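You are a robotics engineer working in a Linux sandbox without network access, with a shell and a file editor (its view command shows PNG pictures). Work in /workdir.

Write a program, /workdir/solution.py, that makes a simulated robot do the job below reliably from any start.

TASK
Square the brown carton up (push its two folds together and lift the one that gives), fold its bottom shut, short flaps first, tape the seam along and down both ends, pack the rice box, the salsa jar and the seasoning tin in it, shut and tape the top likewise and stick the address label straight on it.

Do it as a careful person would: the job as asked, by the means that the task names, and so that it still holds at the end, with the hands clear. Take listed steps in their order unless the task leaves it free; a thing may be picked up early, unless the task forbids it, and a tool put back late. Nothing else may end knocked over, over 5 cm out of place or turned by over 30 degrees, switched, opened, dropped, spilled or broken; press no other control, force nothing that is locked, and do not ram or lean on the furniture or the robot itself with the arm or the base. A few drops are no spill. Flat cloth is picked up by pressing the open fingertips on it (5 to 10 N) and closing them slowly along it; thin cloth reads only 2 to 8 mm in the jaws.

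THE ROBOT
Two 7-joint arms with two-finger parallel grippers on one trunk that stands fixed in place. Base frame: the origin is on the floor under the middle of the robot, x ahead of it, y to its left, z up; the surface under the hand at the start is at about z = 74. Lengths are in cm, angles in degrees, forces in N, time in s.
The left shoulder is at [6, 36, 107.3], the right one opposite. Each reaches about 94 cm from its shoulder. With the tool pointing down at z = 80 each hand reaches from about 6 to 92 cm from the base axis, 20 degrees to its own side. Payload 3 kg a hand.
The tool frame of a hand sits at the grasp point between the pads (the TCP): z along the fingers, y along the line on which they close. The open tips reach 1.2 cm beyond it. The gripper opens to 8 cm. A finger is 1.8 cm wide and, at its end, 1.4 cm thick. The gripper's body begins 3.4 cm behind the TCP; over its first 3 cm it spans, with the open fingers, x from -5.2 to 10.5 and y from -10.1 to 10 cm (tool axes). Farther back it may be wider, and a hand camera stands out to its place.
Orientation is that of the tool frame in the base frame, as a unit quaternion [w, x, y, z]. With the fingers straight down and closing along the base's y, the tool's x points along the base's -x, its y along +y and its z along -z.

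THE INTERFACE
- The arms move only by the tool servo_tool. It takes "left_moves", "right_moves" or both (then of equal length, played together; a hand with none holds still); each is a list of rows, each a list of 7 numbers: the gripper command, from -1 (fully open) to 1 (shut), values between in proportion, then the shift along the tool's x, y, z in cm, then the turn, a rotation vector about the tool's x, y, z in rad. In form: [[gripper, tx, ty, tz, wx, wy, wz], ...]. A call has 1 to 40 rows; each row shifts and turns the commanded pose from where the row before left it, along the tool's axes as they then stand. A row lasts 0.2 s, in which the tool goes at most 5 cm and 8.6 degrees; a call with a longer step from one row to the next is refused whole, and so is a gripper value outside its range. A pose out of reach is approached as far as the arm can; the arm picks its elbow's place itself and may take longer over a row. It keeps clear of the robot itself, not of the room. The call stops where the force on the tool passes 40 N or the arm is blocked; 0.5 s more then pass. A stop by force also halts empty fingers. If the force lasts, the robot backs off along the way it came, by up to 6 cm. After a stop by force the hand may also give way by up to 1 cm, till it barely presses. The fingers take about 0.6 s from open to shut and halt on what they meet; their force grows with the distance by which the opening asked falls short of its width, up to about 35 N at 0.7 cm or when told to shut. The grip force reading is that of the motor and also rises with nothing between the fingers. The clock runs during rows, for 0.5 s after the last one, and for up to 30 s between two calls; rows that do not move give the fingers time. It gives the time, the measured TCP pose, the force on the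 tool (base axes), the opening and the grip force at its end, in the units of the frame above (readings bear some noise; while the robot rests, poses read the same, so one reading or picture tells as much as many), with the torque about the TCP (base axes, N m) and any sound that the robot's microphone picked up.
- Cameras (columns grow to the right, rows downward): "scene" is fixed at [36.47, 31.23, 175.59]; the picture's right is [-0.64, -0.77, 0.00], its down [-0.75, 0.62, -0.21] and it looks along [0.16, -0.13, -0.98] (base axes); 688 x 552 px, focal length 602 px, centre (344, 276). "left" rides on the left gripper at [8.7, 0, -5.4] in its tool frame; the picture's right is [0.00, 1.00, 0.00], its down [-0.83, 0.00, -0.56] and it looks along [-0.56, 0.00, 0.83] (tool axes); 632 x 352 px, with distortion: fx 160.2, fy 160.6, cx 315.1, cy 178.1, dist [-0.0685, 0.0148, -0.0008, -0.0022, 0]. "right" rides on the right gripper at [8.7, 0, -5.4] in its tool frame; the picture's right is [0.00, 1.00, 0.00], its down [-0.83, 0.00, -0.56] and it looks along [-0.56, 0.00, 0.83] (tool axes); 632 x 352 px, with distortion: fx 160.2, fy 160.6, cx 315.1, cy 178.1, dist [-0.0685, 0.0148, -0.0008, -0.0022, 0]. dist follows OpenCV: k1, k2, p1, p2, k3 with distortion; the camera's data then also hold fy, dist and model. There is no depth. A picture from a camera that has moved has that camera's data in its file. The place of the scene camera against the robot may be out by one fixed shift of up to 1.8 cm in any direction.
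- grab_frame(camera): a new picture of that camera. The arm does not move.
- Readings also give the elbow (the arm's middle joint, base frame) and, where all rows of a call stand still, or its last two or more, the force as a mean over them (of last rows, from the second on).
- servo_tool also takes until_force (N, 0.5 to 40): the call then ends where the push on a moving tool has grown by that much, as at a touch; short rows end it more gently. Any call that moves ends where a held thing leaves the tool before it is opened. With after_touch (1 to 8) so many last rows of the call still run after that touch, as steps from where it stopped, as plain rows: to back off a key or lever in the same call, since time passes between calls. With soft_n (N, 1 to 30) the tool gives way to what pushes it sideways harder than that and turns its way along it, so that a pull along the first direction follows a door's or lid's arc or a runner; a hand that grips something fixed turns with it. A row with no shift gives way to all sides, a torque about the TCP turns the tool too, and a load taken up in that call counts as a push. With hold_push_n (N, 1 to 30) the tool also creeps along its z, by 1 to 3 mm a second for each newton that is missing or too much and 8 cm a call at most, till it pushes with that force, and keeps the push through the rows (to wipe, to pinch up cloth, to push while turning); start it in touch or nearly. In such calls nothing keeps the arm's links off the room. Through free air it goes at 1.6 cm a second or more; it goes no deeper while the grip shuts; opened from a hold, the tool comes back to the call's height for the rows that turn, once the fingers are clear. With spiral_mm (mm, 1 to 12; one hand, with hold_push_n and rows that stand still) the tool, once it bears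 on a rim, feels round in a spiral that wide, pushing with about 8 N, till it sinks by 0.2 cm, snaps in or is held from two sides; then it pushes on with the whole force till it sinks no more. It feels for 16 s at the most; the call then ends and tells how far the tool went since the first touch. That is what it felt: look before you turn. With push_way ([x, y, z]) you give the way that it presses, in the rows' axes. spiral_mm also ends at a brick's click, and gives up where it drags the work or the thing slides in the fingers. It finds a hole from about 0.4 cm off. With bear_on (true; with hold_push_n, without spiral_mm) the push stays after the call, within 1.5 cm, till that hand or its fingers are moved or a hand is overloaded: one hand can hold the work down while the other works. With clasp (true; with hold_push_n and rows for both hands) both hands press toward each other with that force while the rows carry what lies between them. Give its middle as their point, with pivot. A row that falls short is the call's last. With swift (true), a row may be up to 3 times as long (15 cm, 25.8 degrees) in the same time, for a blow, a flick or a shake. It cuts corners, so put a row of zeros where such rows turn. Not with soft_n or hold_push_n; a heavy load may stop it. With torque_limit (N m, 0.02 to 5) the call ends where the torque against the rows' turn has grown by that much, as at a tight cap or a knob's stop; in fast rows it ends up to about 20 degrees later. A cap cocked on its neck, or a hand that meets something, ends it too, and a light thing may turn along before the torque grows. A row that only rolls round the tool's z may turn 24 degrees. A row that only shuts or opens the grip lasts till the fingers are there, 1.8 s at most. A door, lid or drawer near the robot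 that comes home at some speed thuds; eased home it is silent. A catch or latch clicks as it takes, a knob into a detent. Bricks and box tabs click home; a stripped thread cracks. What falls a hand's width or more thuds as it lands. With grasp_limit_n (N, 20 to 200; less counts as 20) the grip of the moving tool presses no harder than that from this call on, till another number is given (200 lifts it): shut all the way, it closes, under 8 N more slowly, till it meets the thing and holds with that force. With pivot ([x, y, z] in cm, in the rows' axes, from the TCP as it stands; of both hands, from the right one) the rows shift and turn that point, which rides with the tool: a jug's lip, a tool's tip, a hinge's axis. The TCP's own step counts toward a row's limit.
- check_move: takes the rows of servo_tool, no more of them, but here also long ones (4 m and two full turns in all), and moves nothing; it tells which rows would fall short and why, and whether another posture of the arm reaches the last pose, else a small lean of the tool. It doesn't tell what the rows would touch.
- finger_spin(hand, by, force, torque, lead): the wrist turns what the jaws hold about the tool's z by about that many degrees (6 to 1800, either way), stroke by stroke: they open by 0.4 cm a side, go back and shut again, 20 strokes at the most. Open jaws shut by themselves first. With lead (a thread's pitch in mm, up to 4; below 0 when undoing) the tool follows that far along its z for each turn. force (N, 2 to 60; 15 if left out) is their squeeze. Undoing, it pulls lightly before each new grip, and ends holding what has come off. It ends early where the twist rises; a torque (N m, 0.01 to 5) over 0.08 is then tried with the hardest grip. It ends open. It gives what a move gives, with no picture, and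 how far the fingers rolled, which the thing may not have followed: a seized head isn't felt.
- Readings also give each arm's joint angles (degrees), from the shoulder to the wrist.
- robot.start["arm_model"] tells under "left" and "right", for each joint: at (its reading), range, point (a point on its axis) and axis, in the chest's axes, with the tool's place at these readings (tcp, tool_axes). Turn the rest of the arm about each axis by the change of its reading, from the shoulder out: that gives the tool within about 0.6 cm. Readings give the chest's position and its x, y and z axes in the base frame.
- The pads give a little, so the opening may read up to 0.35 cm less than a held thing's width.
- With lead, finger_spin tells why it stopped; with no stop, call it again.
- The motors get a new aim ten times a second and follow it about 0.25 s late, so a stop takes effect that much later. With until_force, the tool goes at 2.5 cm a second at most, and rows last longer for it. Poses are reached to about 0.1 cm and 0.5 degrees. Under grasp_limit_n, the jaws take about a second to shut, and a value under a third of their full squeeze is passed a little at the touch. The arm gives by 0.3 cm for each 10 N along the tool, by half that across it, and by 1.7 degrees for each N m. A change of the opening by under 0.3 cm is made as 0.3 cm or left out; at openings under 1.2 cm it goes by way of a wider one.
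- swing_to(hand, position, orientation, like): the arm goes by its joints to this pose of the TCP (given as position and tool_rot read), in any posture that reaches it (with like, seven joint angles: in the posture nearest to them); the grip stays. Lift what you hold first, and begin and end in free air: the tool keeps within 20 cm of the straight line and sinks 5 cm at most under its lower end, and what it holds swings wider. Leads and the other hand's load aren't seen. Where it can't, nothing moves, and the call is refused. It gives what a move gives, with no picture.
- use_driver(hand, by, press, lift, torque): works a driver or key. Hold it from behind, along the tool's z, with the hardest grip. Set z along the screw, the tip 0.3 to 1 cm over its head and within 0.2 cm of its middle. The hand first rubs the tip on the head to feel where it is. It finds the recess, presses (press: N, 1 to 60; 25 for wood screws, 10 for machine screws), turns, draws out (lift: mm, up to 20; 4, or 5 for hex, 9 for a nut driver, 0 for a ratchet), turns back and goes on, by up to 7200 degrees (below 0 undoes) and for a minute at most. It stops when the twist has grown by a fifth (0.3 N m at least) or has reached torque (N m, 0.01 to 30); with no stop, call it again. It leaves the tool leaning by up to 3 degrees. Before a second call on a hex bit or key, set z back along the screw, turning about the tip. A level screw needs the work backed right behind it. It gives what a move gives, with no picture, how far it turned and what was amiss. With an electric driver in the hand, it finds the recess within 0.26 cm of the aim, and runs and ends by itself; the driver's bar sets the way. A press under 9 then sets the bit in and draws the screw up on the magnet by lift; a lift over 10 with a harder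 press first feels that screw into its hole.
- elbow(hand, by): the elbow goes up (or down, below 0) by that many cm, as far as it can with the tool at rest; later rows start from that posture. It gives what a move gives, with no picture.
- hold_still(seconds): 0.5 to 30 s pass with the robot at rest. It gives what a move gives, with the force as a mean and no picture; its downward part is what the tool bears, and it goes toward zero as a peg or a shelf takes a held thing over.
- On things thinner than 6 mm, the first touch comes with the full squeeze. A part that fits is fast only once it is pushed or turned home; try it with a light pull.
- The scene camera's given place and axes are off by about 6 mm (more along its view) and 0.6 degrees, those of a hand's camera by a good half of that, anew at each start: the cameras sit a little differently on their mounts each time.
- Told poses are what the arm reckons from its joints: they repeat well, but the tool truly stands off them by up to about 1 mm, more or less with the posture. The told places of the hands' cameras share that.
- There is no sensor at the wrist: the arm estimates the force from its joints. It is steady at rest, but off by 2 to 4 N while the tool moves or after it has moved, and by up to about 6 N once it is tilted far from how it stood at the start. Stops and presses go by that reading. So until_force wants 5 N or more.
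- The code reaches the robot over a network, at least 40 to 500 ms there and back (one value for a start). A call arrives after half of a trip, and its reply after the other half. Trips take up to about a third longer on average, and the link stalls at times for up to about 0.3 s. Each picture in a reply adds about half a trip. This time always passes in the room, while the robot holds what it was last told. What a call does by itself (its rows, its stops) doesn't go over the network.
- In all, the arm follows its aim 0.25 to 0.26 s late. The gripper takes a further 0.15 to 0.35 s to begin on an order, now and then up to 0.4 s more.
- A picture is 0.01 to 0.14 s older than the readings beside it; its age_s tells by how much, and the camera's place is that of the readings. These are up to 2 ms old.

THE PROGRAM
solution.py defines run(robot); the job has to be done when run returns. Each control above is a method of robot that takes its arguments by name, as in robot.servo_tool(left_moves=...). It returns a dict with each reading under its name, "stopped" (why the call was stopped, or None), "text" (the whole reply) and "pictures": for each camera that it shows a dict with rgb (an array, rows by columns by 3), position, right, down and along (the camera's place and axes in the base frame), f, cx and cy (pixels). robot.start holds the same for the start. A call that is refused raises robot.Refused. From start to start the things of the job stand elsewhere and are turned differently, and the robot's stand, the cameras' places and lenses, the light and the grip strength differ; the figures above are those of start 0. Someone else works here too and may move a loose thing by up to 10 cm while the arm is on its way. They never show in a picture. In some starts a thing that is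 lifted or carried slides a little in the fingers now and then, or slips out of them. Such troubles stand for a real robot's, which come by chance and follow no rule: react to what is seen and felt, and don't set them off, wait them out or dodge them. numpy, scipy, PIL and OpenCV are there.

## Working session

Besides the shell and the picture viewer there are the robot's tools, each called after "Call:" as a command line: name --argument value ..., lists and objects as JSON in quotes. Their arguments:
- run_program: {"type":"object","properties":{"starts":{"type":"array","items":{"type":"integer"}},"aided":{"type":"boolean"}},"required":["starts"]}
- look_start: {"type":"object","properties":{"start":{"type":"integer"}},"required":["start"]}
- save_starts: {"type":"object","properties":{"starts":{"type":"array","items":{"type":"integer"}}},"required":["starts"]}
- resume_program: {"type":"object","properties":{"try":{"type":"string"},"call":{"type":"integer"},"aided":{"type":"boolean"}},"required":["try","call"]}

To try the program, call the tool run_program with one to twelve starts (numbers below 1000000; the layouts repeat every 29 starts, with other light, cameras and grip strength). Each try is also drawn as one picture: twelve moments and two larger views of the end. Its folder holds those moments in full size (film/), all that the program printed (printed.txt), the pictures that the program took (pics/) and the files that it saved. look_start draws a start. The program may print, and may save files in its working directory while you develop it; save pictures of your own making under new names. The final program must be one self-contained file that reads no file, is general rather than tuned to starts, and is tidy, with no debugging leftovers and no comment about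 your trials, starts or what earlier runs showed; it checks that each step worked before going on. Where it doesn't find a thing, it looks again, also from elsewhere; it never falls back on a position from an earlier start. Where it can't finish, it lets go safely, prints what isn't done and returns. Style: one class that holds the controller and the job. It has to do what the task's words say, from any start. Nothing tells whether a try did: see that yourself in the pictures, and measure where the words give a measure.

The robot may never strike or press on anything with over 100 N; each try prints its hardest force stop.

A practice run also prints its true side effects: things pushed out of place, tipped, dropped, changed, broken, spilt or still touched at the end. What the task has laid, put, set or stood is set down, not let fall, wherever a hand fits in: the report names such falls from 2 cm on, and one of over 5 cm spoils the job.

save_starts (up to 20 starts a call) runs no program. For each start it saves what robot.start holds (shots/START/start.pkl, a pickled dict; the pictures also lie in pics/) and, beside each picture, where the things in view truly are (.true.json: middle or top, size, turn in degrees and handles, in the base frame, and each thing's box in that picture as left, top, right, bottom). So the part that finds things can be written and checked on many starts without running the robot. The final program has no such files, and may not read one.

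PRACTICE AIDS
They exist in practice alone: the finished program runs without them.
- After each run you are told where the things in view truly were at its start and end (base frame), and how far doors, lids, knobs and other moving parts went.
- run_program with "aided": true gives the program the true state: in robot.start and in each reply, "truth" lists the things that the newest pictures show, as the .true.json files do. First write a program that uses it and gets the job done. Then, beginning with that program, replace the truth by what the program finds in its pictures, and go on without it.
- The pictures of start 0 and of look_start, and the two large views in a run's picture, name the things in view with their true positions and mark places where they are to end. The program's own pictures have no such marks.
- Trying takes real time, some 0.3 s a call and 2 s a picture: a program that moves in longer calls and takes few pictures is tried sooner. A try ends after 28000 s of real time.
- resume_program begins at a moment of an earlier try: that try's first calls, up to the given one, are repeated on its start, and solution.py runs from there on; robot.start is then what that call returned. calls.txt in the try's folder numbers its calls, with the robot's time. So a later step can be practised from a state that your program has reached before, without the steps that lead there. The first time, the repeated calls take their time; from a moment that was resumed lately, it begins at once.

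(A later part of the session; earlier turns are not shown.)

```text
truly, at the start (base frame, cm): rice box middle [31.6, 51.9, 77.6], turned -25.0 degrees; brown carton inside top [42.9, 27.0, 82.3], turned -80.0 degrees; salsa jar middle [31.2, -6.7, 77.5], turned -119.0 degrees; seasoning tin middle [38.8, 43.9, 77.7], turned 166.0 degrees; address label middle [56.0, 51.2, 81.5], turned -83.0 degrees; brown carton left bottom flap middle [38.1, 29.8, 74.8], turned to 0.0 degrees (shut 90.0, open 0.0); brown carton left wall middle [46.7, 31.3, 74.8], turned to 2.0 degrees (shut 90.0, open 0.0); brown carton front bottom flap middle [38.3, 26.3, 74.2], turned to 0.0 degrees (shut 90.0, open 0.0); brown carton back bottom flap middle [41.0, 10.5, 75.1], turned to 0.0 degrees (shut 90.0, open 0.0); brown carton left top flap middle [55.4, 32.7, 74.8], turned to 0.0 degrees (shut 90.0, open 0.0); brown carton back wall middle [50.0, 12.0, 75.1], turned to 178.0 degrees (shut 90.0, open 0.0); brown carton front top flap middle [56.3, 29.3, 74.2], turned to 0.0 degrees (shut 90.0, open 0.0); label feeder middle [58.5, 51.6, 77.7], turned -83.0 degrees; brown carton back top flap middle [59.0, 13.6, 75.1], turned to 0.0 degrees (shut 90.0, open 0.0); red tape gun middle [54.2, -16.3, 76.9], turned 22.0 degrees
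truly, at the end (base frame, cm): brown carton middle [47.2, 25.6, 79.2], turned 16.0 degrees; address label middle [48.3, 21.6, 84.5], turned -73.0 degrees; brown carton front top flap middle [48.3, 21.7, 84.3], turned to 90.0 degrees (shut 90.0, open 0.0); brown carton back top flap middle [50.9, 13.9, 84.3], turned to 89.6 degrees (shut 90.0, open 0.0); brown carton left top flap middle [42.3, 15.7, 83.9], turned to 89.7 degrees (shut 90.0, open 0.0); brown carton right top flap middle [56.9, 19.9, 83.9], turned to 89.7 degrees (shut 90.0, open 0.0); brown carton back wall middle [52.0, 10.0, 79.2], turned to 91.1 degrees (shut 90.0, open 0.0); red tape gun middle [54.1, -16.3, 76.9], turned 22.0 degrees; brown carton left wall middle [38.4, 14.5, 79.2], turned to 88.9 degrees (shut 90.0, open 0.0); label feeder middle [58.5, 51.6, 77.7], turned -83.0 degrees
truly, parts that move: brown carton left bottom flap turns from 90 (shut) to 0 (open) degrees: 0 at the start, 0 to 163.8 on the way, 89.7 at the end; brown carton left wall turns from 90 (shut) to 0 (open) degrees: 2 at the start, 2 to 135 on the way, 88.9 at the end; brown carton front bottom flap turns from 90 (shut) to 0 (open) degrees: 0 at the start, 0 to 90.3 on the way, 90 at the end; brown carton back bottom flap turns from 90 (shut) to 0 (open) degrees: 0 at the start, 0 to 90.3 on the way, 90 at the end; brown carton left top flap turns from 90 (shut) to 0 (open) degrees: 0 at the start, -82.9 to 93.1 on the way, 89.7 at the end; brown carton back wall turns from 90 (shut) to 0 (open) degrees: 178 at the start, 45 to 178 on the way, 91.1 at the end; brown carton front top flap turns from 90 (shut) to 0 (open) degrees: 0 at the start, -42.9 to 90.1 on the way, 90 at the end; brown carton back top flap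 turns from 90 (shut) to 0 (open) degrees: 0 at the start, -42 to 90 on the way, 89.6 at the end

start 3005: the program ran to its end; ended at 976 s after 548 calls; force stops 0; side effects: none; picture: runs/109_start3005/film.png
truly, at the start (base frame, cm): brown carton middle [56.2, 20.0, 74.2], turned -13.0 degrees; rice box middle [57.6, 43.4, 77.6], turned 153.0 degrees; brown carton inside top [55.2, 15.7, 82.3], turned -13.0 degrees; salsa jar middle [46.1, -3.2, 77.5], turned 13.0 degrees; seasoning tin middle [43.7, 33.2, 77.7], turned 96.0 degrees; address label middle [76.3, 45.0, 81.5], turned -84.0 degrees; brown carton left top flap middle [54.7, 29.3, 74.8], turned to 0.0 degrees (shut 90.0, open 0.0); brown carton front top flap middle [58.3, 28.9, 74.2], turned to 0.0 degrees (shut 90.0, open 0.0); brown carton left wall middle [52.8, 20.8, 74.8], turned to 2.0 degrees (shut 90.0, open 0.0); brown carton left bottom flap middle [50.9, 12.3, 74.8], turned to 0.0 degrees (shut 90.0, open 0.0); brown carton front bottom flap middle [54.2, 11.1, 74.2], turned to 0.0 degrees (shut 90.0, open 0.0); label feeder middle [78.9, 45.3, 77.7], turned -84.0 degrees; brown carton back top flap middle [73.8, 25.4, 75.1], turned to 0.0 degrees (shut 90.0, open 0.0); brown carton back wall middle [71.8, 16.4, 75.1], turned to 178.0 degrees (shut 90.0, open 0.0)
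truly, at the end (base frame, cm): brown carton middle [56.3, 13.8, 79.2], turned 9.0 degrees; address label middle [57.3, 9.7, 84.5], turned -81.0 degrees; brown carton front top flap middle [57.0, 9.8, 84.3], turned to 90.0 degrees (shut 90.0, open 0.0); brown carton back top flap middle [58.5, 1.7, 84.3], turned to 89.6 degrees (shut 90.0, open 0.0); brown carton left top flap middle [50.2, 4.5, 83.9], turned to 89.7 degrees (shut 90.0, open 0.0); brown carton right top flap middle [65.2, 7.0, 83.9], turned to 89.7 degrees (shut 90.0, open 0.0); brown carton back wall middle [59.1, -2.3, 79.2], turned to 90.6 degrees (shut 90.0, open 0.0); brown carton left wall middle [46.2, 3.8, 79.2], turned to 89.4 degrees (shut 90.0, open 0.0); red tape gun middle [68.9, -24.2, 76.9], turned -2.0 degrees; brown carton right wall middle [69.2, 7.7, 79.2], turned to 89.4 degrees (shut 90.0, open 0.0)
truly, parts that move: brown carton left top flap turns from 90 (shut) to 0 (open) degrees: 0 at the start, -83.6 to 94.6 on the way, 89.7 at the end; brown carton front top flap turns from 90 (shut) to 0 (open) degrees: 0 at the start, -42 to 90 on the way, 90 at the end; brown carton left wall turns from 90 (shut) to 0 (open) degrees: 2 at the start, 2 to 135 on the way, 89.4 at the end; brown carton left bottom flap turns from 90 (shut) to 0 (open) degrees: 0 at the start, -0.1 to 165.2 on the way, 89.7 at the end; brown carton front bottom flap turns from 90 (shut) to 0 (open) degrees: 0 at the start, 0 to 90.3 on the way, 90 at the end; brown carton back top flap turns from 90 (shut) to 0 (open) degrees: 0 at the start, -42.3 to 90 on the way, 89.6 at the end; brown carton back wall turns from 90 (shut) to 0 (open) degrees: 178 at the start, 45 to 178 on the way, 90.6 at the end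; brown carton back bottom flap turns from 90 (shut) to 0 (open) degrees: 0 at the start, 0 to 90.3 on the way, 90 at the end

start 3006: the program ran to its end; ended at 897 s after 532 calls; force stops 1, the hardest at 40 N; side effects: none; picture: runs/109_start3006/film.png
truly, at the start (base frame, cm): rice box middle [50.6, 52.5, 77.6], turned 3.0 degrees; brown carton inside top [53.6, 13.3, 82.3], turned -64.0 degrees; salsa jar middle [45.8, -14.1, 77.5], turned -83.0 degrees; seasoning tin middle [44.8, 38.7, 77.7], turned -62.0 degrees; address label middle [71.3, 48.8, 81.5], turned -70.0 degrees; brown carton back bottom flap middle [56.2, -3.2, 75.1], turned to 0.0 degrees (shut 90.0, open 0.0); brown carton back wall middle [64.5, 0.8, 75.1], turned to 178.0 degrees (shut 90.0, open 0.0); brown carton front bottom flap middle [49.3, 11.2, 74.2], turned to 0.0 degrees (shut 90.0, open 0.0); brown carton back top flap middle [72.7, 4.7, 75.1], turned to 0.0 degrees (shut 90.0, open 0.0); brown carton left bottom flap middle [48.2, 14.6, 74.8], turned to 0.0 degrees (shut 90.0, open 0.0); brown carton left wall middle [56.1, 18.3, 74.8], turned to 2.0 degrees (shut 90.0, open 0.0); brown carton front top flap middle [65.8, 19.1, 74.2], turned to 0.0 degrees (shut 90.0, open 0.0); brown carton left top flap middle [64.0, 22.1, 74.8], turned to 0.0 degrees (shut 90.0, open 0.0); red tape gun middle [68.9, -18.2, 76.9], turned 3.0 degrees; leaflet middle [92.8, 17.3, 87.3], turned -86.0 degrees
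truly, at the end (base frame, cm): brown carton middle [55.8, 16.0, 79.2], turned 11.0 degrees; address label middle [57.7, 11.9, 84.5], turned -78.0 degrees; brown carton front top flap middle [56.6, 12.0, 84.3], turned to 90.0 degrees (shut 90.0, open 0.0); brown carton back top flap middle [58.8, 4.1, 84.3], turned to 89.6 degrees (shut 90.0, open 0.0); brown carton left top flap middle [50.2, 6.7, 83.9], turned to 89.7 degrees (shut 90.0, open 0.0); brown carton right top flap middle [65.2, 9.4, 83.9], turned to 89.7 degrees (shut 90.0, open 0.0); brown carton back wall middle [59.6, 0.1, 79.2], turned to 92.3 degrees (shut 90.0, open 0.0); brown carton left wall middle [46.3, 5.7, 79.2], turned to 87.7 degrees (shut 90.0, open 0.0); red tape gun middle [69.3, -18.1, 76.9], turned 4.0 degrees; brown carton right wall middle [69.2, 10.3, 79.2], turned to 87.7 degrees (shut 90.0, open 0.0)
truly, parts that move: brown carton back bottom flap turns from 90 (shut) to 0 (open) degrees: 0 at the start, 0 to 90.3 on the way, 90 at the end; brown carton back wall turns from 90 (shut) to 0 (open) degrees: 178 at the start, 45 to 178 on the way, 92.3 at the end; brown carton front bottom flap turns from 90 (shut) to 0 (open) degrees: 0 at the start, 0 to 90.3 on the way, 90 at the end; brown carton back top flap turns from 90 (shut) to 0 (open) degrees: 0 at the start, -42.4 to 90 on the way, 89.6 at the end; brown carton left bottom flap turns from 90 (shut) to 0 (open) degrees: 0 at the start, 0 to 163.1 on the way, 89.7 at the end; brown carton left wall turns from 90 (shut) to 0 (open) degrees: 2 at the start, 2 to 135 on the way, 87.7 at the end; brown carton front top flap turns from 90 (shut) to 0 (open) degrees: 0 at the start, -42.3 to 90 on the way, 90 at the end;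 brown carton left top flap turns from 90 (shut) to 0 (open) degrees: 0 at the start, -82.9 to 94.9 on the way, 89.7 at the end

start 3007: the program ran to its end; ended at 1171 s after 644 calls; force stops 0; side effects: none; picture: runs/109_start3007/film.png
truly, at the start (base frame, cm): rice box middle [70.1, 37.9, 77.6], turned 177.0 degrees; brown carton inside top [59.0, 23.4, 82.3], turned -110.0 degrees; salsa jar middle [46.0, -14.8, 77.5], turned -90.0 degrees; seasoning tin middle [45.8, 49.0, 77.7], turned 32.0 degrees; address label middle [67.0, 48.0, 81.5], turned -90.0 degrees; brown carton back top flap middle [66.2, 3.7, 75.1], turned to 0.0 degrees (shut 90.0, open 0.0); brown carton back wall middle [57.6, 6.8, 75.1], turned to 178.0 degrees (shut 90.0, open 0.0); brown carton back bottom flap middle [49.1, 10.0, 75.1], turned to 0.0 degrees (shut 90.0, open 0.0); brown carton front top flap middle [71.7, 18.7, 74.2], turned to 0.0 degrees (shut 90.0, open 0.0); red tape gun middle [60.4, -23.1, 76.9], turned 10.0 degrees; brown carton left top flap middle [72.6, 22.1, 74.8], turned to 0.0 degrees (shut 90.0, open 0.0); brown carton left wall middle [64.4, 25.1, 74.8], turned to 2.0 degrees (shut 90.0, open 0.0); brown carton front bottom flap middle [54.6, 25.0, 74.2], turned to 0.0 degrees (shut 90.0, open 0.0); brown carton left bottom flap middle [56.2, 28.2, 74.8], turned to 0.0 degrees (shut 90.0, open 0.0); leaflet middle [97.9, 11.0, 87.3], turned -90.0 degrees
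truly, at the end (base frame, cm): brown carton middle [53.8, 20.3, 79.2], turned 11.0 degrees; address label middle [55.1, 16.4, 84.5], turned -79.0 degrees; brown carton front top flap middle [54.6, 16.3, 84.3], turned to 90.0 degrees (shut 90.0, open 0.0); brown carton back top flap middle [56.8, 8.3, 84.3], turned to 89.6 degrees (shut 90.0, open 0.0); brown carton left top flap middle [48.2, 11.0, 83.9], turned to 89.7 degrees (shut 90.0, open 0.0); brown carton right top flap middle [63.2, 13.6, 83.9], turned to 89.7 degrees (shut 90.0, open 0.0); brown carton back wall middle [57.6, 4.3, 79.2], turned to 92.3 degrees (shut 90.0, open 0.0); red tape gun middle [60.4, -22.9, 76.9], turned 10.0 degrees; brown carton left wall middle [44.3, 10.0, 79.2], turned to 87.7 degrees (shut 90.0, open 0.0); brown carton right wall middle [67.2, 14.5, 79.2], turned to 87.7 degrees (shut 90.0, open 0.0); label feeder middle [69.6, 48.0, 77.7], turned -90.0 degrees
truly, parts that move: brown carton back top flap turns from 90 (shut) to 0 (open) degrees: 0 at the start, -41.8 to 90 on the way, 89.6 at the end; brown carton back wall turns from 90 (shut) to 0 (open) degrees: 178 at the start, 45 to 178 on the way, 92.3 at the end; brown carton back bottom flap turns from 90 (shut) to 0 (open) degrees: 0 at the start, 0 to 90.3 on the way, 90 at the end; brown carton front top flap turns from 90 (shut) to 0 (open) degrees: 0 at the start, -43.5 to 90.3 on the way, 90 at the end; brown carton left top flap turns from 90 (shut) to 0 (open) degrees: 0 at the start, -82.5 to 90.8 on the way, 89.7 at the end; brown carton left wall turns from 90 (shut) to 0 (open) degrees: 2 at the start, 2 to 135 on the way, 87.7 at the end; brown carton front bottom flap turns from 90 (shut) to 0 (open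) degrees: 0 at the start, 0 to 90.3 on the way, 90 at the end; brown carton left bottom flap turns from 90 (shut) to 0 (open) degrees: 0 at the start, 0 to 162.3 on the way, 89.7 at the end

start 3008: the program ran to its end; ended at 1014 s after 546 calls; force stops 0; side effects: none; picture: runs/109_start3008/film.png
truly, at the start (base frame, cm): brown carton middle [48.5, 33.4, 74.2], turned -71.0 degrees; rice box middle [50.8, 54.6, 77.6], turned 57.0 degrees; brown carton inside top [44.3, 31.9, 82.3], turned -71.0 degrees; salsa jar middle [39.3, -0.8, 77.5], turned -120.0 degrees; seasoning tin middle [36.3, 57.4, 77.7], turned 135.0 degrees; address label middle [61.7, 60.3, 81.5], turned -111.0 degrees; brown carton back bottom flap middle [45.0, 15.3, 75.1], turned to 0.0 degrees (shut 90.0, open 0.0); brown carton back wall middle [53.7, 18.2, 75.1], turned to 178.0 degrees (shut 90.0, open 0.0); brown carton back top flap middle [62.3, 21.2, 75.1], turned to 0.0 degrees (shut 90.0, open 0.0); brown carton left wall middle [47.4, 36.7, 74.8], turned to 2.0 degrees (shut 90.0, open 0.0); brown carton left bottom flap middle [39.1, 33.9, 74.8], turned to 0.0 degrees (shut 90.0, open 0.0); brown carton left top flap middle [55.7, 39.5, 74.8], turned to 0.0 degrees (shut 90.0, open 0.0); brown carton front bottom flap middle [39.9, 30.4, 74.2], turned to 0.0 degrees (shut 90.0, open 0.0); red tape gun middle [61.4, -14.0, 76.9], turned -2.0 degrees; leaflet middle [78.7, 17.2, 87.3], turned -76.0 degrees; brown carton front top flap middle [57.2, 36.3, 74.2], turned to 0.0 degrees (shut 90.0, open 0.0)
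truly, at the end (base frame, cm): brown carton middle [47.4, 23.7, 79.2], turned 17.0 degrees; address label middle [48.9, 19.2, 84.5], turned -73.0 degrees; brown carton front top flap middle [48.6, 19.8, 84.3], turned to 90.0 degrees (shut 90.0, open 0.0); brown carton back top flap middle [51.1, 11.9, 84.3], turned to 89.7 degrees (shut 90.0, open 0.0); brown carton left top flap middle [42.6, 13.6, 83.9], turned to 89.7 degrees (shut 90.0, open 0.0); brown carton right top flap middle [57.1, 18.1, 83.9], turned to 89.7 degrees (shut 90.0, open 0.0); brown carton back wall middle [52.3, 8.0, 79.2], turned to 90.1 degrees (shut 90.0, open 0.0); red tape gun middle [61.5, -14.0, 76.9], turned -1.0 degrees; brown carton left wall middle [38.7, 12.4, 79.2], turned to 89.9 degrees (shut 90.0, open 0.0); brown carton right wall middle [61.0, 19.3, 79.2], turned to 89.9 degrees (shut 90.0, open 0.0); brown carton front bottom flap middle [48.6, 19.8, 74.2], turned to 90.0 degrees (shut 90.0, open 0.0)
truly, parts that move: brown carton back bottom flap turns from 90 (shut) to 0 (open) degrees: 0 at the start, 0 to 90.3 on the way, 90 at the end; brown carton back wall turns from 90 (shut) to 0 (open) degrees: 178 at the start, 45 to 178 on the way, 90.1 at the end; brown carton back top flap turns from 90 (shut) to 0 (open) degrees: 0 at the start, -42.4 to 90 on the way, 89.7 at the end; brown carton left wall turns from 90 (shut) to 0 (open) degrees: 2 at the start, 2 to 135 on the way, 89.9 at the end; brown carton left bottom flap turns from 90 (shut) to 0 (open) degrees: 0 at the start, 0 to 161.3 on the way, 89.7 at the end; brown carton left top flap turns from 90 (shut) to 0 (open) degrees: 0 at the start, -83.4 to 92.5 on the way, 89.7 at the end; brown carton front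 bottom flap turns from 90 (shut) to 0 (open) degrees: 0 at the start, 0 to 90.3 on the way, 90 at the end; brown carton front top flap turns from 90 (shut) to 0 (open) degrees: 0 at the start, -42.2 to 90 on the way, 90 at the end

start 3009: the program ran to its end; ended at 902 s after 500 calls; force stops 0; side effects: none; picture: runs/109_start3009/film.png
truly, at the start (base frame, cm): rice box middle [45.4, 45.2, 77.6], turned 130.0 degrees; brown carton inside top [52.0, 19.0, 82.3], turned -90.0 degrees; salsa jar middle [46.0, -14.8, 77.5], turned -90.0 degrees; seasoning tin middle [64.6, 37.7, 77.7], turned -99.0 degrees; address label middle [67.0, 48.0, 81.5], turned -90.0 degrees; brown carton back top flap middle [65.6, 3.0, 75.1], turned to 0.0 degrees (shut 90.0, open 0.0); brown carton back wall middle [56.5, 3.0, 75.1], turned to 178.0 degrees (shut 90.0, open 0.0); red tape gun middle [60.4, -23.1, 76.9], turned 10.0 degrees; brown carton back bottom flap middle [47.4, 3.0, 75.1], turned to 0.0 degrees (shut 90.0, open 0.0); brown carton left bottom flap middle [47.8, 22.5, 74.8], turned to 0.0 degrees (shut 90.0, open 0.0); brown carton front bottom flap middle [47.4, 19.0, 74.2], turned to 0.0 degrees (shut 90.0, open 0.0); brown carton front top flap middle [65.6, 19.0, 74.2], turned to 0.0 degrees (shut 90.0, open 0.0); brown carton left wall middle [56.5, 22.5, 74.8], turned to 2.0 degrees (shut 90.0, open 0.0); brown carton left top flap middle [65.2, 22.5, 74.8], turned to 0.0 degrees (shut 90.0, open 0.0); label feeder middle [69.6, 48.0, 77.7], turned -90.0 degrees; leaflet middle [97.9, 11.0, 87.3], turned -90.0 degrees
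truly, at the end (base frame, cm): brown carton middle [54.5, 20.0, 79.2], turned 9.0 degrees; address label middle [54.1, 15.7, 84.5], turned -80.0 degrees; brown carton front top flap middle [55.1, 15.9, 84.3], turned to 90.0 degrees (shut 90.0, open 0.0); brown carton back top flap middle [56.9, 7.9, 84.3], turned to 89.6 degrees (shut 90.0, open 0.0); brown carton left top flap middle [48.4, 10.9, 83.9], turned to 89.7 degrees (shut 90.0, open 0.0); brown carton right top flap middle [63.5, 12.9, 83.9], turned to 89.7 degrees (shut 90.0, open 0.0); brown carton back wall middle [57.5, 3.9, 79.2], turned to 92.2 degrees (shut 90.0, open 0.0); red tape gun middle [60.5, -23.0, 76.9], turned 10.0 degrees; brown carton left wall middle [44.4, 10.2, 79.2], turned to 87.8 degrees (shut 90.0, open 0.0); brown carton right wall middle [67.5, 13.6, 79.2], turned to 87.8 degrees (shut 90.0, open 0.0); label feeder middle [69.6, 48.0, 77.7], turned -90.0 degrees
truly, parts that move: brown carton back top flap turns from 90 (shut) to 0 (open) degrees: 0 at the start, -42.4 to 90.3 on the way, 89.6 at the end; brown carton back wall turns from 90 (shut) to 0 (open) degrees: 178 at the start, 45 to 178 on the way, 92.2 at the end; brown carton back bottom flap turns from 90 (shut) to 0 (open) degrees: 0 at the start, 0 to 90.3 on the way, 90 at the end; brown carton left bottom flap turns from 90 (shut) to 0 (open) degrees: 0 at the start, 0 to 162.2 on the way, 89.7 at the end; brown carton front bottom flap turns from 90 (shut) to 0 (open) degrees: 0 at the start, 0 to 90.3 on the way, 90 at the end; brown carton front top flap turns from 90 (shut) to 0 (open) degrees: 0 at the start, -43 to 90.1 on the way, 90 at the end; brown carton left wall turns from 90 (shut) to 0 (open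) degrees: 2 at the start, 2 to 135 on the way, 87.8 at the end; brown carton left top flap turns from 90 (shut) to 0 (open) degrees: 0 at the start, -83.3 to 95.9 on the way, 89.7 at the end

start 3010: the program ran to its end; ended at 1186 s after 632 calls; force stops 0; side effects: none; picture: runs/109_start3010/film.png
truly, at the start (base frame, cm): brown carton middle [60.7, 19.7, 74.2], turned -93.0 degrees; rice box middle [68.8, 39.2, 77.6], turned 45.0 degrees; brown carton inside top [56.3, 19.9, 82.3], turned -93.0 degrees; salsa jar middle [59.4, -12.9, 77.5], turned -101.0 degrees; seasoning tin middle [55.4, 38.4, 77.7], turned -75.0 degrees; address label middle [82.0, 38.7, 81.5], turned -78.0 degrees; brown carton back bottom flap middle [50.7, 4.2, 75.1], turned to 0.0 degrees (shut 90.0, open 0.0); brown carton back wall middle [59.8, 3.7, 75.1], turned to 178.0 degrees (shut 90.0, open 0.0); brown carton front bottom flap middle [51.6, 20.2, 74.2], turned to 0.0 degrees (shut 90.0, open 0.0); brown carton back top flap middle [68.9, 3.2, 75.1], turned to 0.0 degrees (shut 90.0, open 0.0); brown carton left bottom flap middle [52.2, 23.7, 74.8], turned to 0.0 degrees (shut 90.0, open 0.0); brown carton left wall middle [60.9, 23.2, 74.8], turned to 2.0 degrees (shut 90.0, open 0.0); brown carton front top flap middle [69.8, 19.2, 74.2], turned to 0.0 degrees (shut 90.0, open 0.0); brown carton left top flap middle [69.6, 22.7, 74.8], turned to 0.0 degrees (shut 90.0, open 0.0); red tape gun middle [67.5, -26.3, 76.9], turned 12.0 degrees; label feeder middle [84.5, 39.2, 77.7], turned -78.0 degrees
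truly, at the end (base frame, cm): brown carton middle [57.3, 15.1, 79.2], turned 12.0 degrees; address label middle [59.6, 11.2, 84.5], turned -77.0 degrees; brown carton front top flap middle [58.2, 11.1, 84.3], turned to 90.1 degrees (shut 90.0, open 0.0); brown carton back top flap middle [60.6, 3.2, 84.3], turned to 89.8 degrees (shut 90.0, open 0.0); brown carton left top flap middle [51.9, 5.6, 83.9], turned to 89.8 degrees (shut 90.0, open 0.0); brown carton right top flap middle [66.9, 8.6, 83.9], turned to 89.8 degrees (shut 90.0, open 0.0); brown carton back wall middle [61.5, -0.8, 79.2], turned to 92.3 degrees (shut 90.0, open 0.0); brown carton left wall middle [48.0, 4.6, 79.2], turned to 87.7 degrees (shut 90.0, open 0.0); red tape gun middle [67.5, -26.2, 76.9], turned 13.0 degrees
truly, parts that move: brown carton back bottom flap turns from 90 (shut) to 0 (open) degrees: 0 at the start, 0 to 90.3 on the way, 90 at the end; brown carton back wall turns from 90 (shut) to 0 (open) degrees: 178 at the start, 45 to 178 on the way, 92.3 at the end; brown carton front bottom flap turns from 90 (shut) to 0 (open) degrees: 0 at the start, 0 to 90.3 on the way, 90 at the end; brown carton back top flap turns from 90 (shut) to 0 (open) degrees: 0 at the start, -42.1 to 90.3 on the way, 89.8 at the end; brown carton left bottom flap turns from 90 (shut) to 0 (open) degrees: 0 at the start, 0 to 161.6 on the way, 89.7 at the end; brown carton left wall turns from 90 (shut) to 0 (open) degrees: 2 at the start, 2 to 135 on the way, 87.7 at the end; brown carton front top flap turns from 90 (shut) to 0 (open) degrees: 0 at the start, -43 to 90.3 on the way, 90.1 at the end; brown carton left top flap turns from 90 (shut) to 0 (open) degrees: 0 at the start, -82.7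 to 95.5 on the way, 89.8 at the end

start 3011: the program ran to its end; ended at 1137 s after 575 calls; force stops 0; side effects: none; picture: runs/109_start3011/film.png
truly, at the start (base frame, cm): rice box middle [38.1, 49.1, 77.6], turned 136.0 degrees; brown carton inside top [39.9, 23.8, 82.3], turned -96.0 degrees; salsa jar middle [37.1, -7.0, 77.5], turned -84.0 degrees; seasoning tin middle [40.8, 39.8, 77.7], turned 17.0 degrees; address label middle [47.1, 51.2, 81.5], turned -52.0 degrees; label feeder middle [49.2, 52.8, 77.7], turned -52.0 degrees; brown carton back top flap middle [51.6, 6.4, 75.1], turned to 0.0 degrees (shut 90.0, open 0.0); brown carton back wall middle [42.5, 7.4, 75.1], turned to 178.0 degrees (shut 90.0, open 0.0); brown carton right top flap middle [50.8, 2.9, 74.5], turned to -0.0 degrees (shut 90.0, open 0.0); brown carton right wall middle [42.1, 3.9, 74.5], turned to 2.0 degrees (shut 90.0, open 0.0); brown carton back bottom flap middle [33.4, 8.4, 75.1], turned to 0.0 degrees (shut 90.0, open 0.0); brown carton front top flap middle [53.4, 22.3, 74.2], turned to 0.0 degrees (shut 90.0, open 0.0); brown carton right bottom flap middle [33.4, 4.9, 74.5], turned to -0.0 degrees (shut 90.0, open 0.0); brown carton left top flap middle [53.4, 25.8, 74.8], turned to 0.0 degrees (shut 90.0, open 0.0); brown carton left wall middle [44.7, 26.8, 74.8], turned to 2.0 degrees (shut 90.0, open 0.0); brown carton left bottom flap middle [36.0, 27.8, 74.8], turned to 0.0 degrees (shut 90.0, open 0.0)
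truly, at the end (base frame, cm): brown carton middle [46.9, 23.1, 79.2], turned 17.0 degrees; address label middle [47.2, 18.7, 84.5], turned -72.0 degrees; brown carton front top flap middle [48.1, 19.2, 84.3], turned to 90.1 degrees (shut 90.0, open 0.0); brown carton back top flap middle [51.2, 11.6, 84.3], turned to 89.8 degrees (shut 90.0, open 0.0); brown carton left top flap middle [42.3, 13.2, 83.9], turned to 89.8 degrees (shut 90.0, open 0.0); brown carton back wall middle [52.4, 7.7, 79.2], turned to 92.3 degrees (shut 90.0, open 0.0); brown carton right top flap middle [56.9, 17.5, 83.9], turned to 89.8 degrees (shut 90.0, open 0.0); red tape gun middle [58.2, -12.9, 76.9], turned 31.0 degrees; brown carton left wall middle [38.5, 11.9, 79.2], turned to 87.7 degrees (shut 90.0, open 0.0); label feeder middle [49.2, 52.8, 77.7], turned -52.0 degrees; leaflet middle [76.4, 25.3, 87.3], turned -76.0 degrees
truly, parts that move: brown carton back top flap turns from 90 (shut) to 0 (open) degrees: 0 at the start, -42.1 to 90.3 on the way, 89.8 at the end; brown carton back wall turns from 90 (shut) to 0 (open) degrees: 178 at the start, 45 to 178 on the way, 92.3 at the end; brown carton right top flap turns from 90 (shut) to 0 (open) degrees: -0 at the start, -76.7 to 90.2 on the way, 89.8 at the end; brown carton right wall turns from 90 (shut) to 0 (open) degrees: 2 at the start, 2 to 135 on the way, 87.7 at the end; brown carton back bottom flap turns from 90 (shut) to 0 (open) degrees: 0 at the start, 0 to 90.3 on the way, 90 at the end; brown carton front top flap turns from 90 (shut) to 0 (open) degrees: 0 at the start, -42.8 to 90.3 on the way, 90.1 at the end; brown carton right bottom flap turns from 90 (shut) to 0 (open) degrees: -0 at the start,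 -0 to 159 on the way, 89.7 at the end; brown carton left top flap turns from 90 (shut) to 0 (open) degrees: 0 at the start, -82.6 to 93.9 on the way, 89.8 at the end

start 3012: the program ran to its end; ended at 860 s after 508 calls; force stops 0; side effects: none; picture: runs/109_start3012/film.png
truly, at the start (base frame, cm): rice box middle [44.1, 41.6, 77.6], turned 166.0 degrees; brown carton inside top [52.0, 19.0, 82.3], turned -90.0 degrees; salsa jar middle [46.0, -14.8, 77.5], turned -90.0 degrees; seasoning tin middle [44.0, 50.2, 77.7], turned 0.0 degrees; address label middle [67.0, 48.0, 81.5], turned -90.0 degrees; brown carton back bottom flap middle [47.4, 3.0, 75.1], turned to 0.0 degrees (shut 90.0, open 0.0); brown carton back wall middle [56.5, 3.0, 75.1], turned to 178.0 degrees (shut 90.0, open 0.0); brown carton back top flap middle [65.6, 3.0, 75.1], turned to 0.0 degrees (shut 90.0, open 0.0); red tape gun middle [60.4, -23.1, 76.9], turned 10.0 degrees; brown carton front bottom flap middle [47.4, 19.0, 74.2], turned to 0.0 degrees (shut 90.0, open 0.0); brown carton left bottom flap middle [47.8, 22.5, 74.8], turned to 0.0 degrees (shut 90.0, open 0.0); brown carton left wall middle [56.5, 22.5, 74.8], turned to 2.0 degrees (shut 90.0, open 0.0); label feeder middle [69.6, 48.0, 77.7], turned -90.0 degrees; brown carton front top flap middle [65.6, 19.0, 74.2], turned to 0.0 degrees (shut 90.0, open 0.0); brown carton left top flap middle [65.2, 22.5, 74.8], turned to 0.0 degrees (shut 90.0, open 0.0)
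truly, at the end (base frame, cm): brown carton middle [53.4, 19.4, 79.2], turned 13.0 degrees; address label middle [55.1, 15.2, 84.5], turned -76.0 degrees; brown carton front top flap middle [54.3, 15.4, 84.3], turned to 90.0 degrees (shut 90.0, open 0.0); brown carton back top flap middle [56.7, 7.5, 84.3], turned to 89.8 degrees (shut 90.0, open 0.0); brown carton left top flap middle [48.0, 9.9, 83.9], turned to 89.7 degrees (shut 90.0, open 0.0); brown carton right top flap middle [62.9, 13.0, 83.9], turned to 89.7 degrees (shut 90.0, open 0.0); brown carton back wall middle [57.5, 3.5, 79.2], turned to 92.3 degrees (shut 90.0, open 0.0); red tape gun middle [60.4, -23.0, 76.9], turned 10.0 degrees; brown carton left wall middle [44.1, 8.9, 79.2], turned to 87.7 degrees (shut 90.0, open 0.0); brown carton right wall middle [66.9, 14.0, 79.2], turned to 87.7 degrees (shut 90.0, open 0.0); label feeder middle [69.6, 48.0, 77.7], turned -90.0 degrees
truly, parts that move: brown carton back bottom flap turns from 90 (shut) to 0 (open) degrees: 0 at the start, 0 to 90.3 on the way, 90 at the end; brown carton back wall turns from 90 (shut) to 0 (open) degrees: 178 at the start, 45 to 178 on the way, 92.3 at the end; brown carton back top flap turns from 90 (shut) to 0 (open) degrees: 0 at the start, -42 to 90.3 on the way, 89.8 at the end; brown carton front bottom flap turns from 90 (shut) to 0 (open) degrees: 0 at the start, 0 to 90.3 on the way, 90 at the end; brown carton left bottom flap turns from 90 (shut) to 0 (open) degrees: 0 at the start, 0 to 161.9 on the way, 89.7 at the end; brown carton left wall turns from 90 (shut) to 0 (open) degrees: 2 at the start, 2 to 135 on the way, 87.7 at the end; brown carton front top flap turns from 90 (shut) to 0 (open)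 degrees: 0 at the start, -42.4 to 90.2 on the way, 90 at the end; brown carton left top flap turns from 90 (shut) to 0 (open) degrees: 0 at the start, -82.9 to 92.9 on the way, 89.7 at the end
```

View /workdir/runs/109_start3002/film.png

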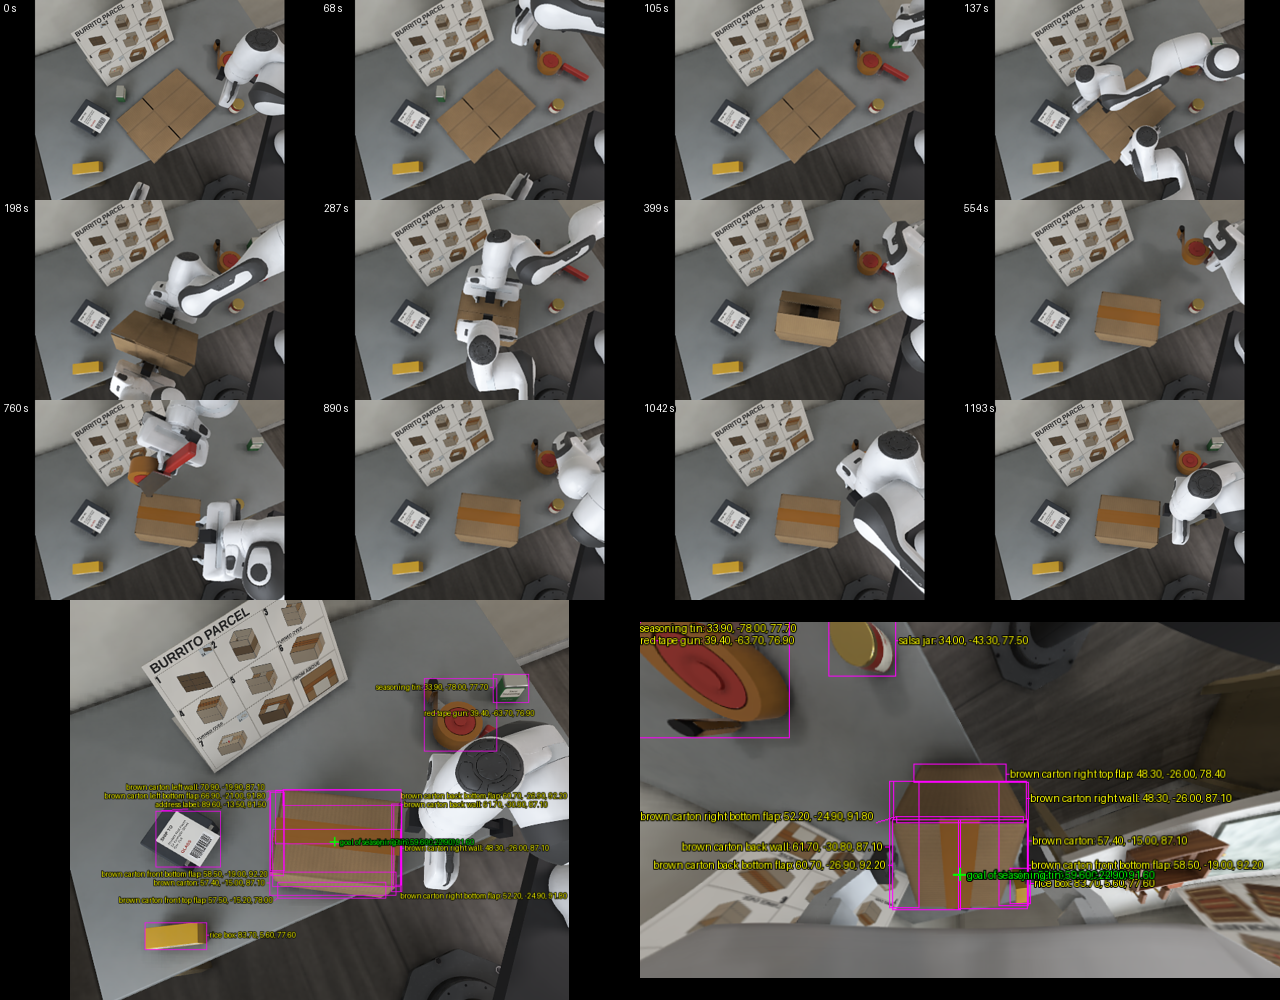

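```bash
cd /workdir; cp -r src /tmp/src_109; cp solution.py /tmp/solution_109.py; ls runs/109_start3002/pics | grep png | tr '\n' ' '; echo; grep -n "def tape" -B2 -A75 src/d_job.py | sed -n 1,150p
```

```text
000_left.png 000_right.png 000_scene.png 004_left.png 005_right.png 009_left.png 010_right.png 014_left.png 015_right.png 023_right.png 025_right.png 030_left.png 031_right.png 040_right.png 042_right.png 071_left.png 072_right.png 084_left.png 085_right.png 095_left.png 096_right.png 111_left.png 112_right.png 129_left.png 130_right.png 147_left.png 148_right.png 160_right.png 163_right.png 219_left.png 220_right.png 227_right.png 229_right.png 286_left.png 287_right.png 294_right.png 301_right.png 303_right.png 393_left.png 394_right.png 400_right.png 407_right.png 409_right.png 497_left.png 498_right.png 504_right.png 511_right.png 513_right.png 600_left.png 601_right.png 608_right.png 615_right.png 617_right.png 671_left.png 672_right.png 681_right.png 
385-        self.places[name] = place
386-
387:    def tape(self, hinge):
388-        """Tape the seam at the height of the upper hinges, feeling for each face, and put the gun back."""
389-        parts = taping(hinge)
390-        self.make_way(task_of(sum(parts, []), ["gun"], GUN_BALLS))
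391-        pose = frame(self.places["carton"])
392-        self.take_gun()
393-        self.opening["left"], straight = OPEN, self.width("right")
394-        self.enter(ways_of(sum(parts, []), pose), self.obstacles("carton"))
395-        if self.width("right") > straight + 0.08:
396-            raise RuntimeError("the gun has turned in the fingers")
397-        self.play(parts[0], pose)
398-        offset = np.zeros(3)
399-        for part, direction, give in zip(parts[1:], (-pose[:3, 0], -Z, pose[:3, 0]), (0.15, 0.08, 0.2)):
400-            self.bear(direction, give, first=part is parts[1])
401-            offset += direction * (((self.aim["right"] - pose @ part[0][1][0][1])[:3, 3] - offset) @ direction)
402-            if part is parts[-1]:       # turning in the fingers, the gun has lowered its roller
403-                offset[2] += 7 * (self.width("right") - straight)
404-            self.play(part, pose, offset)
405-        self.put_back()
406-
407-    def bear(self, direction, give, first):
408-        """Press the roller on a face, until the turning gun has spread the fingers so far at most.
409-
410-        At first, press only until tape unrolls.
411-        """
412-        heard, width = len(self.sounds), self.width("right")
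413-        self.feel("right", direction, 6.5, lambda: self.width("right") > width + give or (
414-            first and any("rip" in sound for sound in self.sounds[heard:])))
415-
416:    def taped(self, before, state):
417-        """Tell by sight whether tape runs along the seam and down both ends."""
418-        views, pose, top = self.inspect(state, before), frame(self.places["carton"]), bounds(state)[1][2]
419-        self.state = before
420-        if not shows_tape(views, pose, [(x, top) for x in np.linspace(-10.5, 10.5, 15)]):
421-            return False
422-        for end in (-1, 1):
423-            above = pose @ shift(end * LONG, 0, top + 9)
424-            hand, _ = self.enter_best([[above @ turn(Z, yaw) @ shift(4 * end) @ pointing(-Z, end * X)]
425-                                       for yaw in (0, -45, 45)], OPEN)
426-            if not shows_tape([self.snap(hand)], pose, [(end * (LONG + SKIN), top - down) for down in (2, 2.6, 3.2)]):
427-                return False
428-        self.state = state
429-        return True
430-
431-    def pack(self, name):
432-        """Set one of the goods into its slot, after moving it to where a hand can take it if need be."""
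433-        def onward(grasp, width):
434-            end = frame(self.places["carton"]) @ stowing(name, grasp, width)
435-            return [shift(z=20) @ end, end]
436-
437-        self.find(name)
438-        if cheapest(self.grasp_options(name, HANDS, onward)) is None:
439-            work = self.places["carton"]
440-            self.set_aside(name, work, placed(frame(work), lattice(*bounds(self.state))))
441-        held = self.pick(name, HANDS, onward)
442-        self.set_down(onward(held.grasp, held.width)[1], 1.2)
443-
444-    def packed(self, name):
445-        """Whether the carton is seen to be fuller than before."""
446-        area = filling(self.inspect("spread"), frame(self.places["carton"]))
447-        if area < self.filled + 11:
448-            return False
449-        self.filled = area
450-        self.places.pop(name, None)
451-        return True
452-
453-    # The label
454-
455-    def peel_label(self):
456-        """Pinch the label by its overhang, and peel it off its feeder."""
457-        feeder, carton = frame(self.places["label"]), frame(self.places["carton"])
458-
459-        def label_costs(hand, tilt, side):
460-            way, blocks = feeder @ peeling(tilt, side), self.obstacles("label")
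461-            yield abs(tilt - 45) / 10 + crowding(clearance(hand_balls(way), blocks).min(), 1.5)
462-            yield self.effort({hand: way}, blocks)
463-            yield self.effort({hand: carton @ (laying(side) + leaving(side))}, self.obstacles("carton"))
464-
465-        hand, tilt, side = self.choose((option, label_costs(*option))
466-                                       for option in itertools.product(HANDS, (37, 45, 53), (1, -1)))
467-        way = feeder @ peeling(tilt, side)
468-        self.enter_alone(hand, way, 4.6, self.obstacles("label"))
469-        self.go(hand, way[0], rest=1)
470-        if not self.still_there([hand], "label"):
471-            raise RuntimeError("the label is not where it was")
472-        self.peeler = hand, side
473-        self.go(hand, way[1], step=1, rest=1)
474-        self.grip(1.4, hand)
475-        self.go(hand, way[2], step=0.4, jolts=1)
476-        self.load[hand] = [(0, 0, z, 3) for z in (4, 8)]
477-        self.grip(0, hand)
478-        self.go(hand, *way[3:], step=0.7, jolts=1)
479-
480-    def stick_label(self):
481-        """Peel the label off, unless it hangs on a finger already, and lay it on the carton from its far end on."""
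482-        if self.peeler is None or self.track(self.look(self.places["label"]), "label", FAIRLY_SEEN):
483-            self.peel_label()
484-        hand, side = self.peeler
485-        down, off = (frame(self.places["carton"]) @ way(side) for way in (laying, leaving))
486-        self.enter_alone(hand, [*down, *off], 0, self.obstacles("carton"))
487-        self.go(hand, down[0], rest=3)
488-        self.go(hand, *down[1:], step=0.4, rest=5)
489-        self.opening[hand], self.load[hand] = 1.4, ()
490-        self.go(hand, shift(z=0.4) @ down[-1], rest=4)
491-        self.opening[hand] = LABEL_GAP
```

```bash
cd /workdir && dev/py - <<'E'
import cv2,numpy as np
ims=[]
for n in ('294_right','400_right','504_right','608_right','681_right','227_right'):
    im=cv2.imread(f'/workdir/runs/109_start3002/pics/{n}.png'); im=cv2.resize(im[90:310,200:440],None,fx=1.7,fy=1.7,interpolation=cv2.INTER_CUBIC); cv2.putText(im,n,(3,15),0,0.5,(0,255,255),1); ims.append(im)
cv2.imwrite('/tmp/m.png',np.vstack([np.hstack(ims[:3]),np.hstack(ims[3:])]))
E
sed -n 225,300p runs/109_start3002/calls.txt | cut -c1-170; grep -n "def shows_tape" -A22 src/b_sight.py; grep -n "^def taping" -A48 src/b_ways.py
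```

```text
225 521.3 s grab_frame
226 525.3 s servo_tool
227 525.7 s check_move
228 529.3 s servo_tool
229 529.7 s check_move
230 531.4 s servo_tool
231 531.8 s grab_frame
232 533.8 s servo_tool
233 534.2 s check_move
234 535.7 s servo_tool
235 538.8 s servo_tool
236 539.1 s check_move
237 542.0 s servo_tool
238 542.4 s grab_frame
239 544.1 s servo_tool
240 544.5 s grab_frame
241 547.9 s servo_tool
242 550.1 s servo_tool
243 551.6 s servo_tool
244 553.5 s servo_tool
245 555.8 s servo_tool
246 559.2 s swing_to
247 561.5 s swing_to
248 565.2 s swing_to
249 572.8 s servo_tool
250 573.2 s check_move
251 575.7 s swing_to
252 582.5 s swing_to
253 583.5 s servo_tool
254 583.9 s check_move
255 588.8 s servo_tool
256 589.2 s check_move
257 592.1 s servo_tool
258 594.2 s servo_tool
259 596.3 s servo_tool
260 598.7 s servo_tool
261 600.0 s servo_tool
262 601.3 s servo_tool
263 602.6 s servo_tool
264 603.9 s servo_tool
265 605.2 s servo_tool
266 606.5 s servo_tool
267 607.7 s servo_tool
268 609.0 s servo_tool
269 611.9 s servo_tool
270 615.8 s servo_tool
271 617.1 s servo_tool
272 618.4 s servo_tool
273 619.6 s servo_tool
274 620.9 s servo_tool
275 622.2 s servo_tool
276 625.7 s servo_tool
277 629.2 s servo_tool
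278 635.3 s servo_tool
279 638.6 s servo_tool
280 641.2 s servo_tool
281 643.5 s servo_tool
282 649.2 s servo_tool
283 650.5 s servo_tool
284 651.8 s servo_tool
285 653.1 s servo_tool
286 654.4 s servo_tool
287 657.8 s servo_tool
288 661.5 s servo_tool
289 665.4 s servo_tool
290 669.4 s swing_to
291 670.5 s servo_tool
292 670.8 s check_move
293 672.9 s servo_tool
294 675.0 s servo_tool
295 678.1 s servo_tool
296 679.2 s servo_tool
297 681.5 s servo_tool
298 682.9 s servo_tool
299 684.4 s servo_tool
300 686.5 s servo_tool
249:def shows_tape(views, pose, line):
250-    """Whether each point (x, z) of a line in the carton's frame is more orange than the card on both sides."""
251-    points = np.array([apply(pose, [(x, y, z) for y in (-1.2, -0.6, 0.6, 1.2, -5.5, -4.5, 4.5, 5.5)]) for x, z in line])
252-    found = np.zeros(len(line), bool)
253-    for view in views:
254-        rgb = sample(view["rgb"], project(view, points)) + 0.02
255-        tint = np.log(rgb[..., 0] / rgb[..., 2])
256-        found |= np.median(tint[:, :4], 1) - np.median(tint[:, 4:], 1) > 0.09
257-    return found.all()
258-
259-
260-def filling(views, pose):
261-    """The area in which the open carton shows something other than card."""
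262-    xs, ys = np.meshgrid(np.arange(-10, 10, 0.25), np.arange(-6.5, 6.5, 0.25))
263-    areas = []
264-    for view in views:
265-        rgb = sample(view["rgb"], project(view, apply(pose, np.dstack([xs, ys, np.full_like(xs, 7.5)]))))
266-        hue, saturation, brightness = cv2.split(cv2.cvtColor(cv2.GaussianBlur(rgb, (0, 0), 1.2), cv2.COLOR_RGB2HSV))
267-        other = (np.abs(wrap(hue - np.percentile(hue, 25))) > 5) | (saturation < 0.6 * np.median(saturation))
268-        areas.append(np.sum(other & (brightness > np.percentile(brightness, 30))) / 16)
269-    return np.mean(areas)
270-
271-
227:def taping(hinge):
228-    """Roll the tape up the far wall, along the seam and down the near wall, and draw the gun off to cut it.
229-
230-    Each part but the first begins where the roller is felt to bear on a face.
231-    """
232-    def gun(*points):
233-        return only("right", [rolling(hinge, *point) for point in points])
234-
235-    def holder(*points):
236-        return only("left", [pressing(hinge, *point) for point in points])
237-
238-    steadying = touching((7, 4.5, hinge), turn(X, -30) @ pointing(-Z, -X), (0, 5.4, TIP))
239-    aside = only("left", [shift(y=6) @ pressing(hinge, -9, 5, 20), shift(-8, 16, 8) @ steadying])
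240-    return ([(3, [(shift(y=6) @ pressing(hinge, -8, 12, 40), shift(y=-8) @ rolling(hinge, 10, 11, 62)),
241-                  (pressing(hinge, -8, 9, 40), rolling(hinge, 15, 8, 72))] + holder((-8, 7, 40))),
242-             (1.5, holder((-8, 1, 40))), (0.4, holder((-8, -0.35, 40))), (3, gun((15, -5, 79), (13.8, -5, 82)))],
243-            [(0.7, gun((12.4, -5, 82), (12.1, -4.6, 82), (11.7, -0.6, 82))),
244-             (0.5, gun((12.9, 0.6, 82), (12.6, 1.6, 82), (11.6, 2, 82), (10.3, 2, 82)))],
245-            [(1, gun((10.3, 1, 82), (-2, 1, 90))), (3, holder((-8, 3, 40)) + aside),
246-             (1, gun((-3.5, 1, 75), (-5, 0.95, 60), (-6, 0.8, 45), (-7, 0.7, 36))),
247-             (3, only("left", [shift(0, 10, 10) @ steadying, shift(0, 2, 8) @ steadying, shift(z=1.5) @ steadying])),
248-             (0.3, only("left", [shift(z=-0.6) @ steadying])), (1, gun((-11.3, 0.7, 36))),
249-             (0.5, gun((-12.6, 1.1, 33), (-13.8, 0.5, 28), (-13.8, -1.2, 17)))],
250-            [(0.7, gun((-12.4, -1.2, 17), (-12.4, -0.6, 17), (-12.1, -4.6, 17))),
251-             (1, gun((-14.5, -4.6, 36), (-18, -5.5, 54), (-23.5, -6, 70))),
252-             (3, [(shift(0, 8, 14) @ steadying, rolling(hinge, -23.5, 4, 70)),
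253-                  (shift(0, 12, 14) @ steadying, shift(y=-8) @ rolling(hinge, -4, 13, 62))])])
254-
255-
256-FLOOR = 0.65        # the height of the carton's floor
257-SLOTS = {"rice": (4.6, 2.7), "jar": (-4.7, -3.2), "tin": (-4.7, 3.2)}       # where the TCP lets each go
258-
259-
260-def grasps(name, leans=(0,)):
261-    """The ways to hold a thing from above: (cost, the hand's pose in the thing's frame, the width held)."""
262-    if name == "gun":
263-        return [(0, GUN_GRIP, 2.2)]
264-    length, width, height = np.ptp(bounds(name), axis=0)
265-    options = {"rice": [(off / 3, yaw, off, width) for yaw in (0, 180) for off in (1.2, 2.4)],
266-               "tin": [(0, yaw, 0, width) for yaw in (0, 180)] + [(1.5, yaw, 0, length) for yaw in (90, 270)],
267-               "jar": [(0, yaw, 0, width) for yaw in range(0, 360, 30)]}
268-    options = options.get(name, [(0, yaw, 1.8 if length > 8 else -0.6, width) for yaw in (0, 180)])
269-    height -= 2.2 if name == "jar lying" else 0.6
270-    return [(cost + abs(lean) / 10, turn(Z, yaw) @ shift(off, 0, height) @ turn(Y, lean) @ pointing(-Z, -X), held)
271-            for cost, yaw, off, held in options for lean in leans]
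272-
273-
274-def parked(hand):
275-    return shift(36, 42 * SIDE[hand], HIGH + 3) @ pointing(-Z, -X)
```

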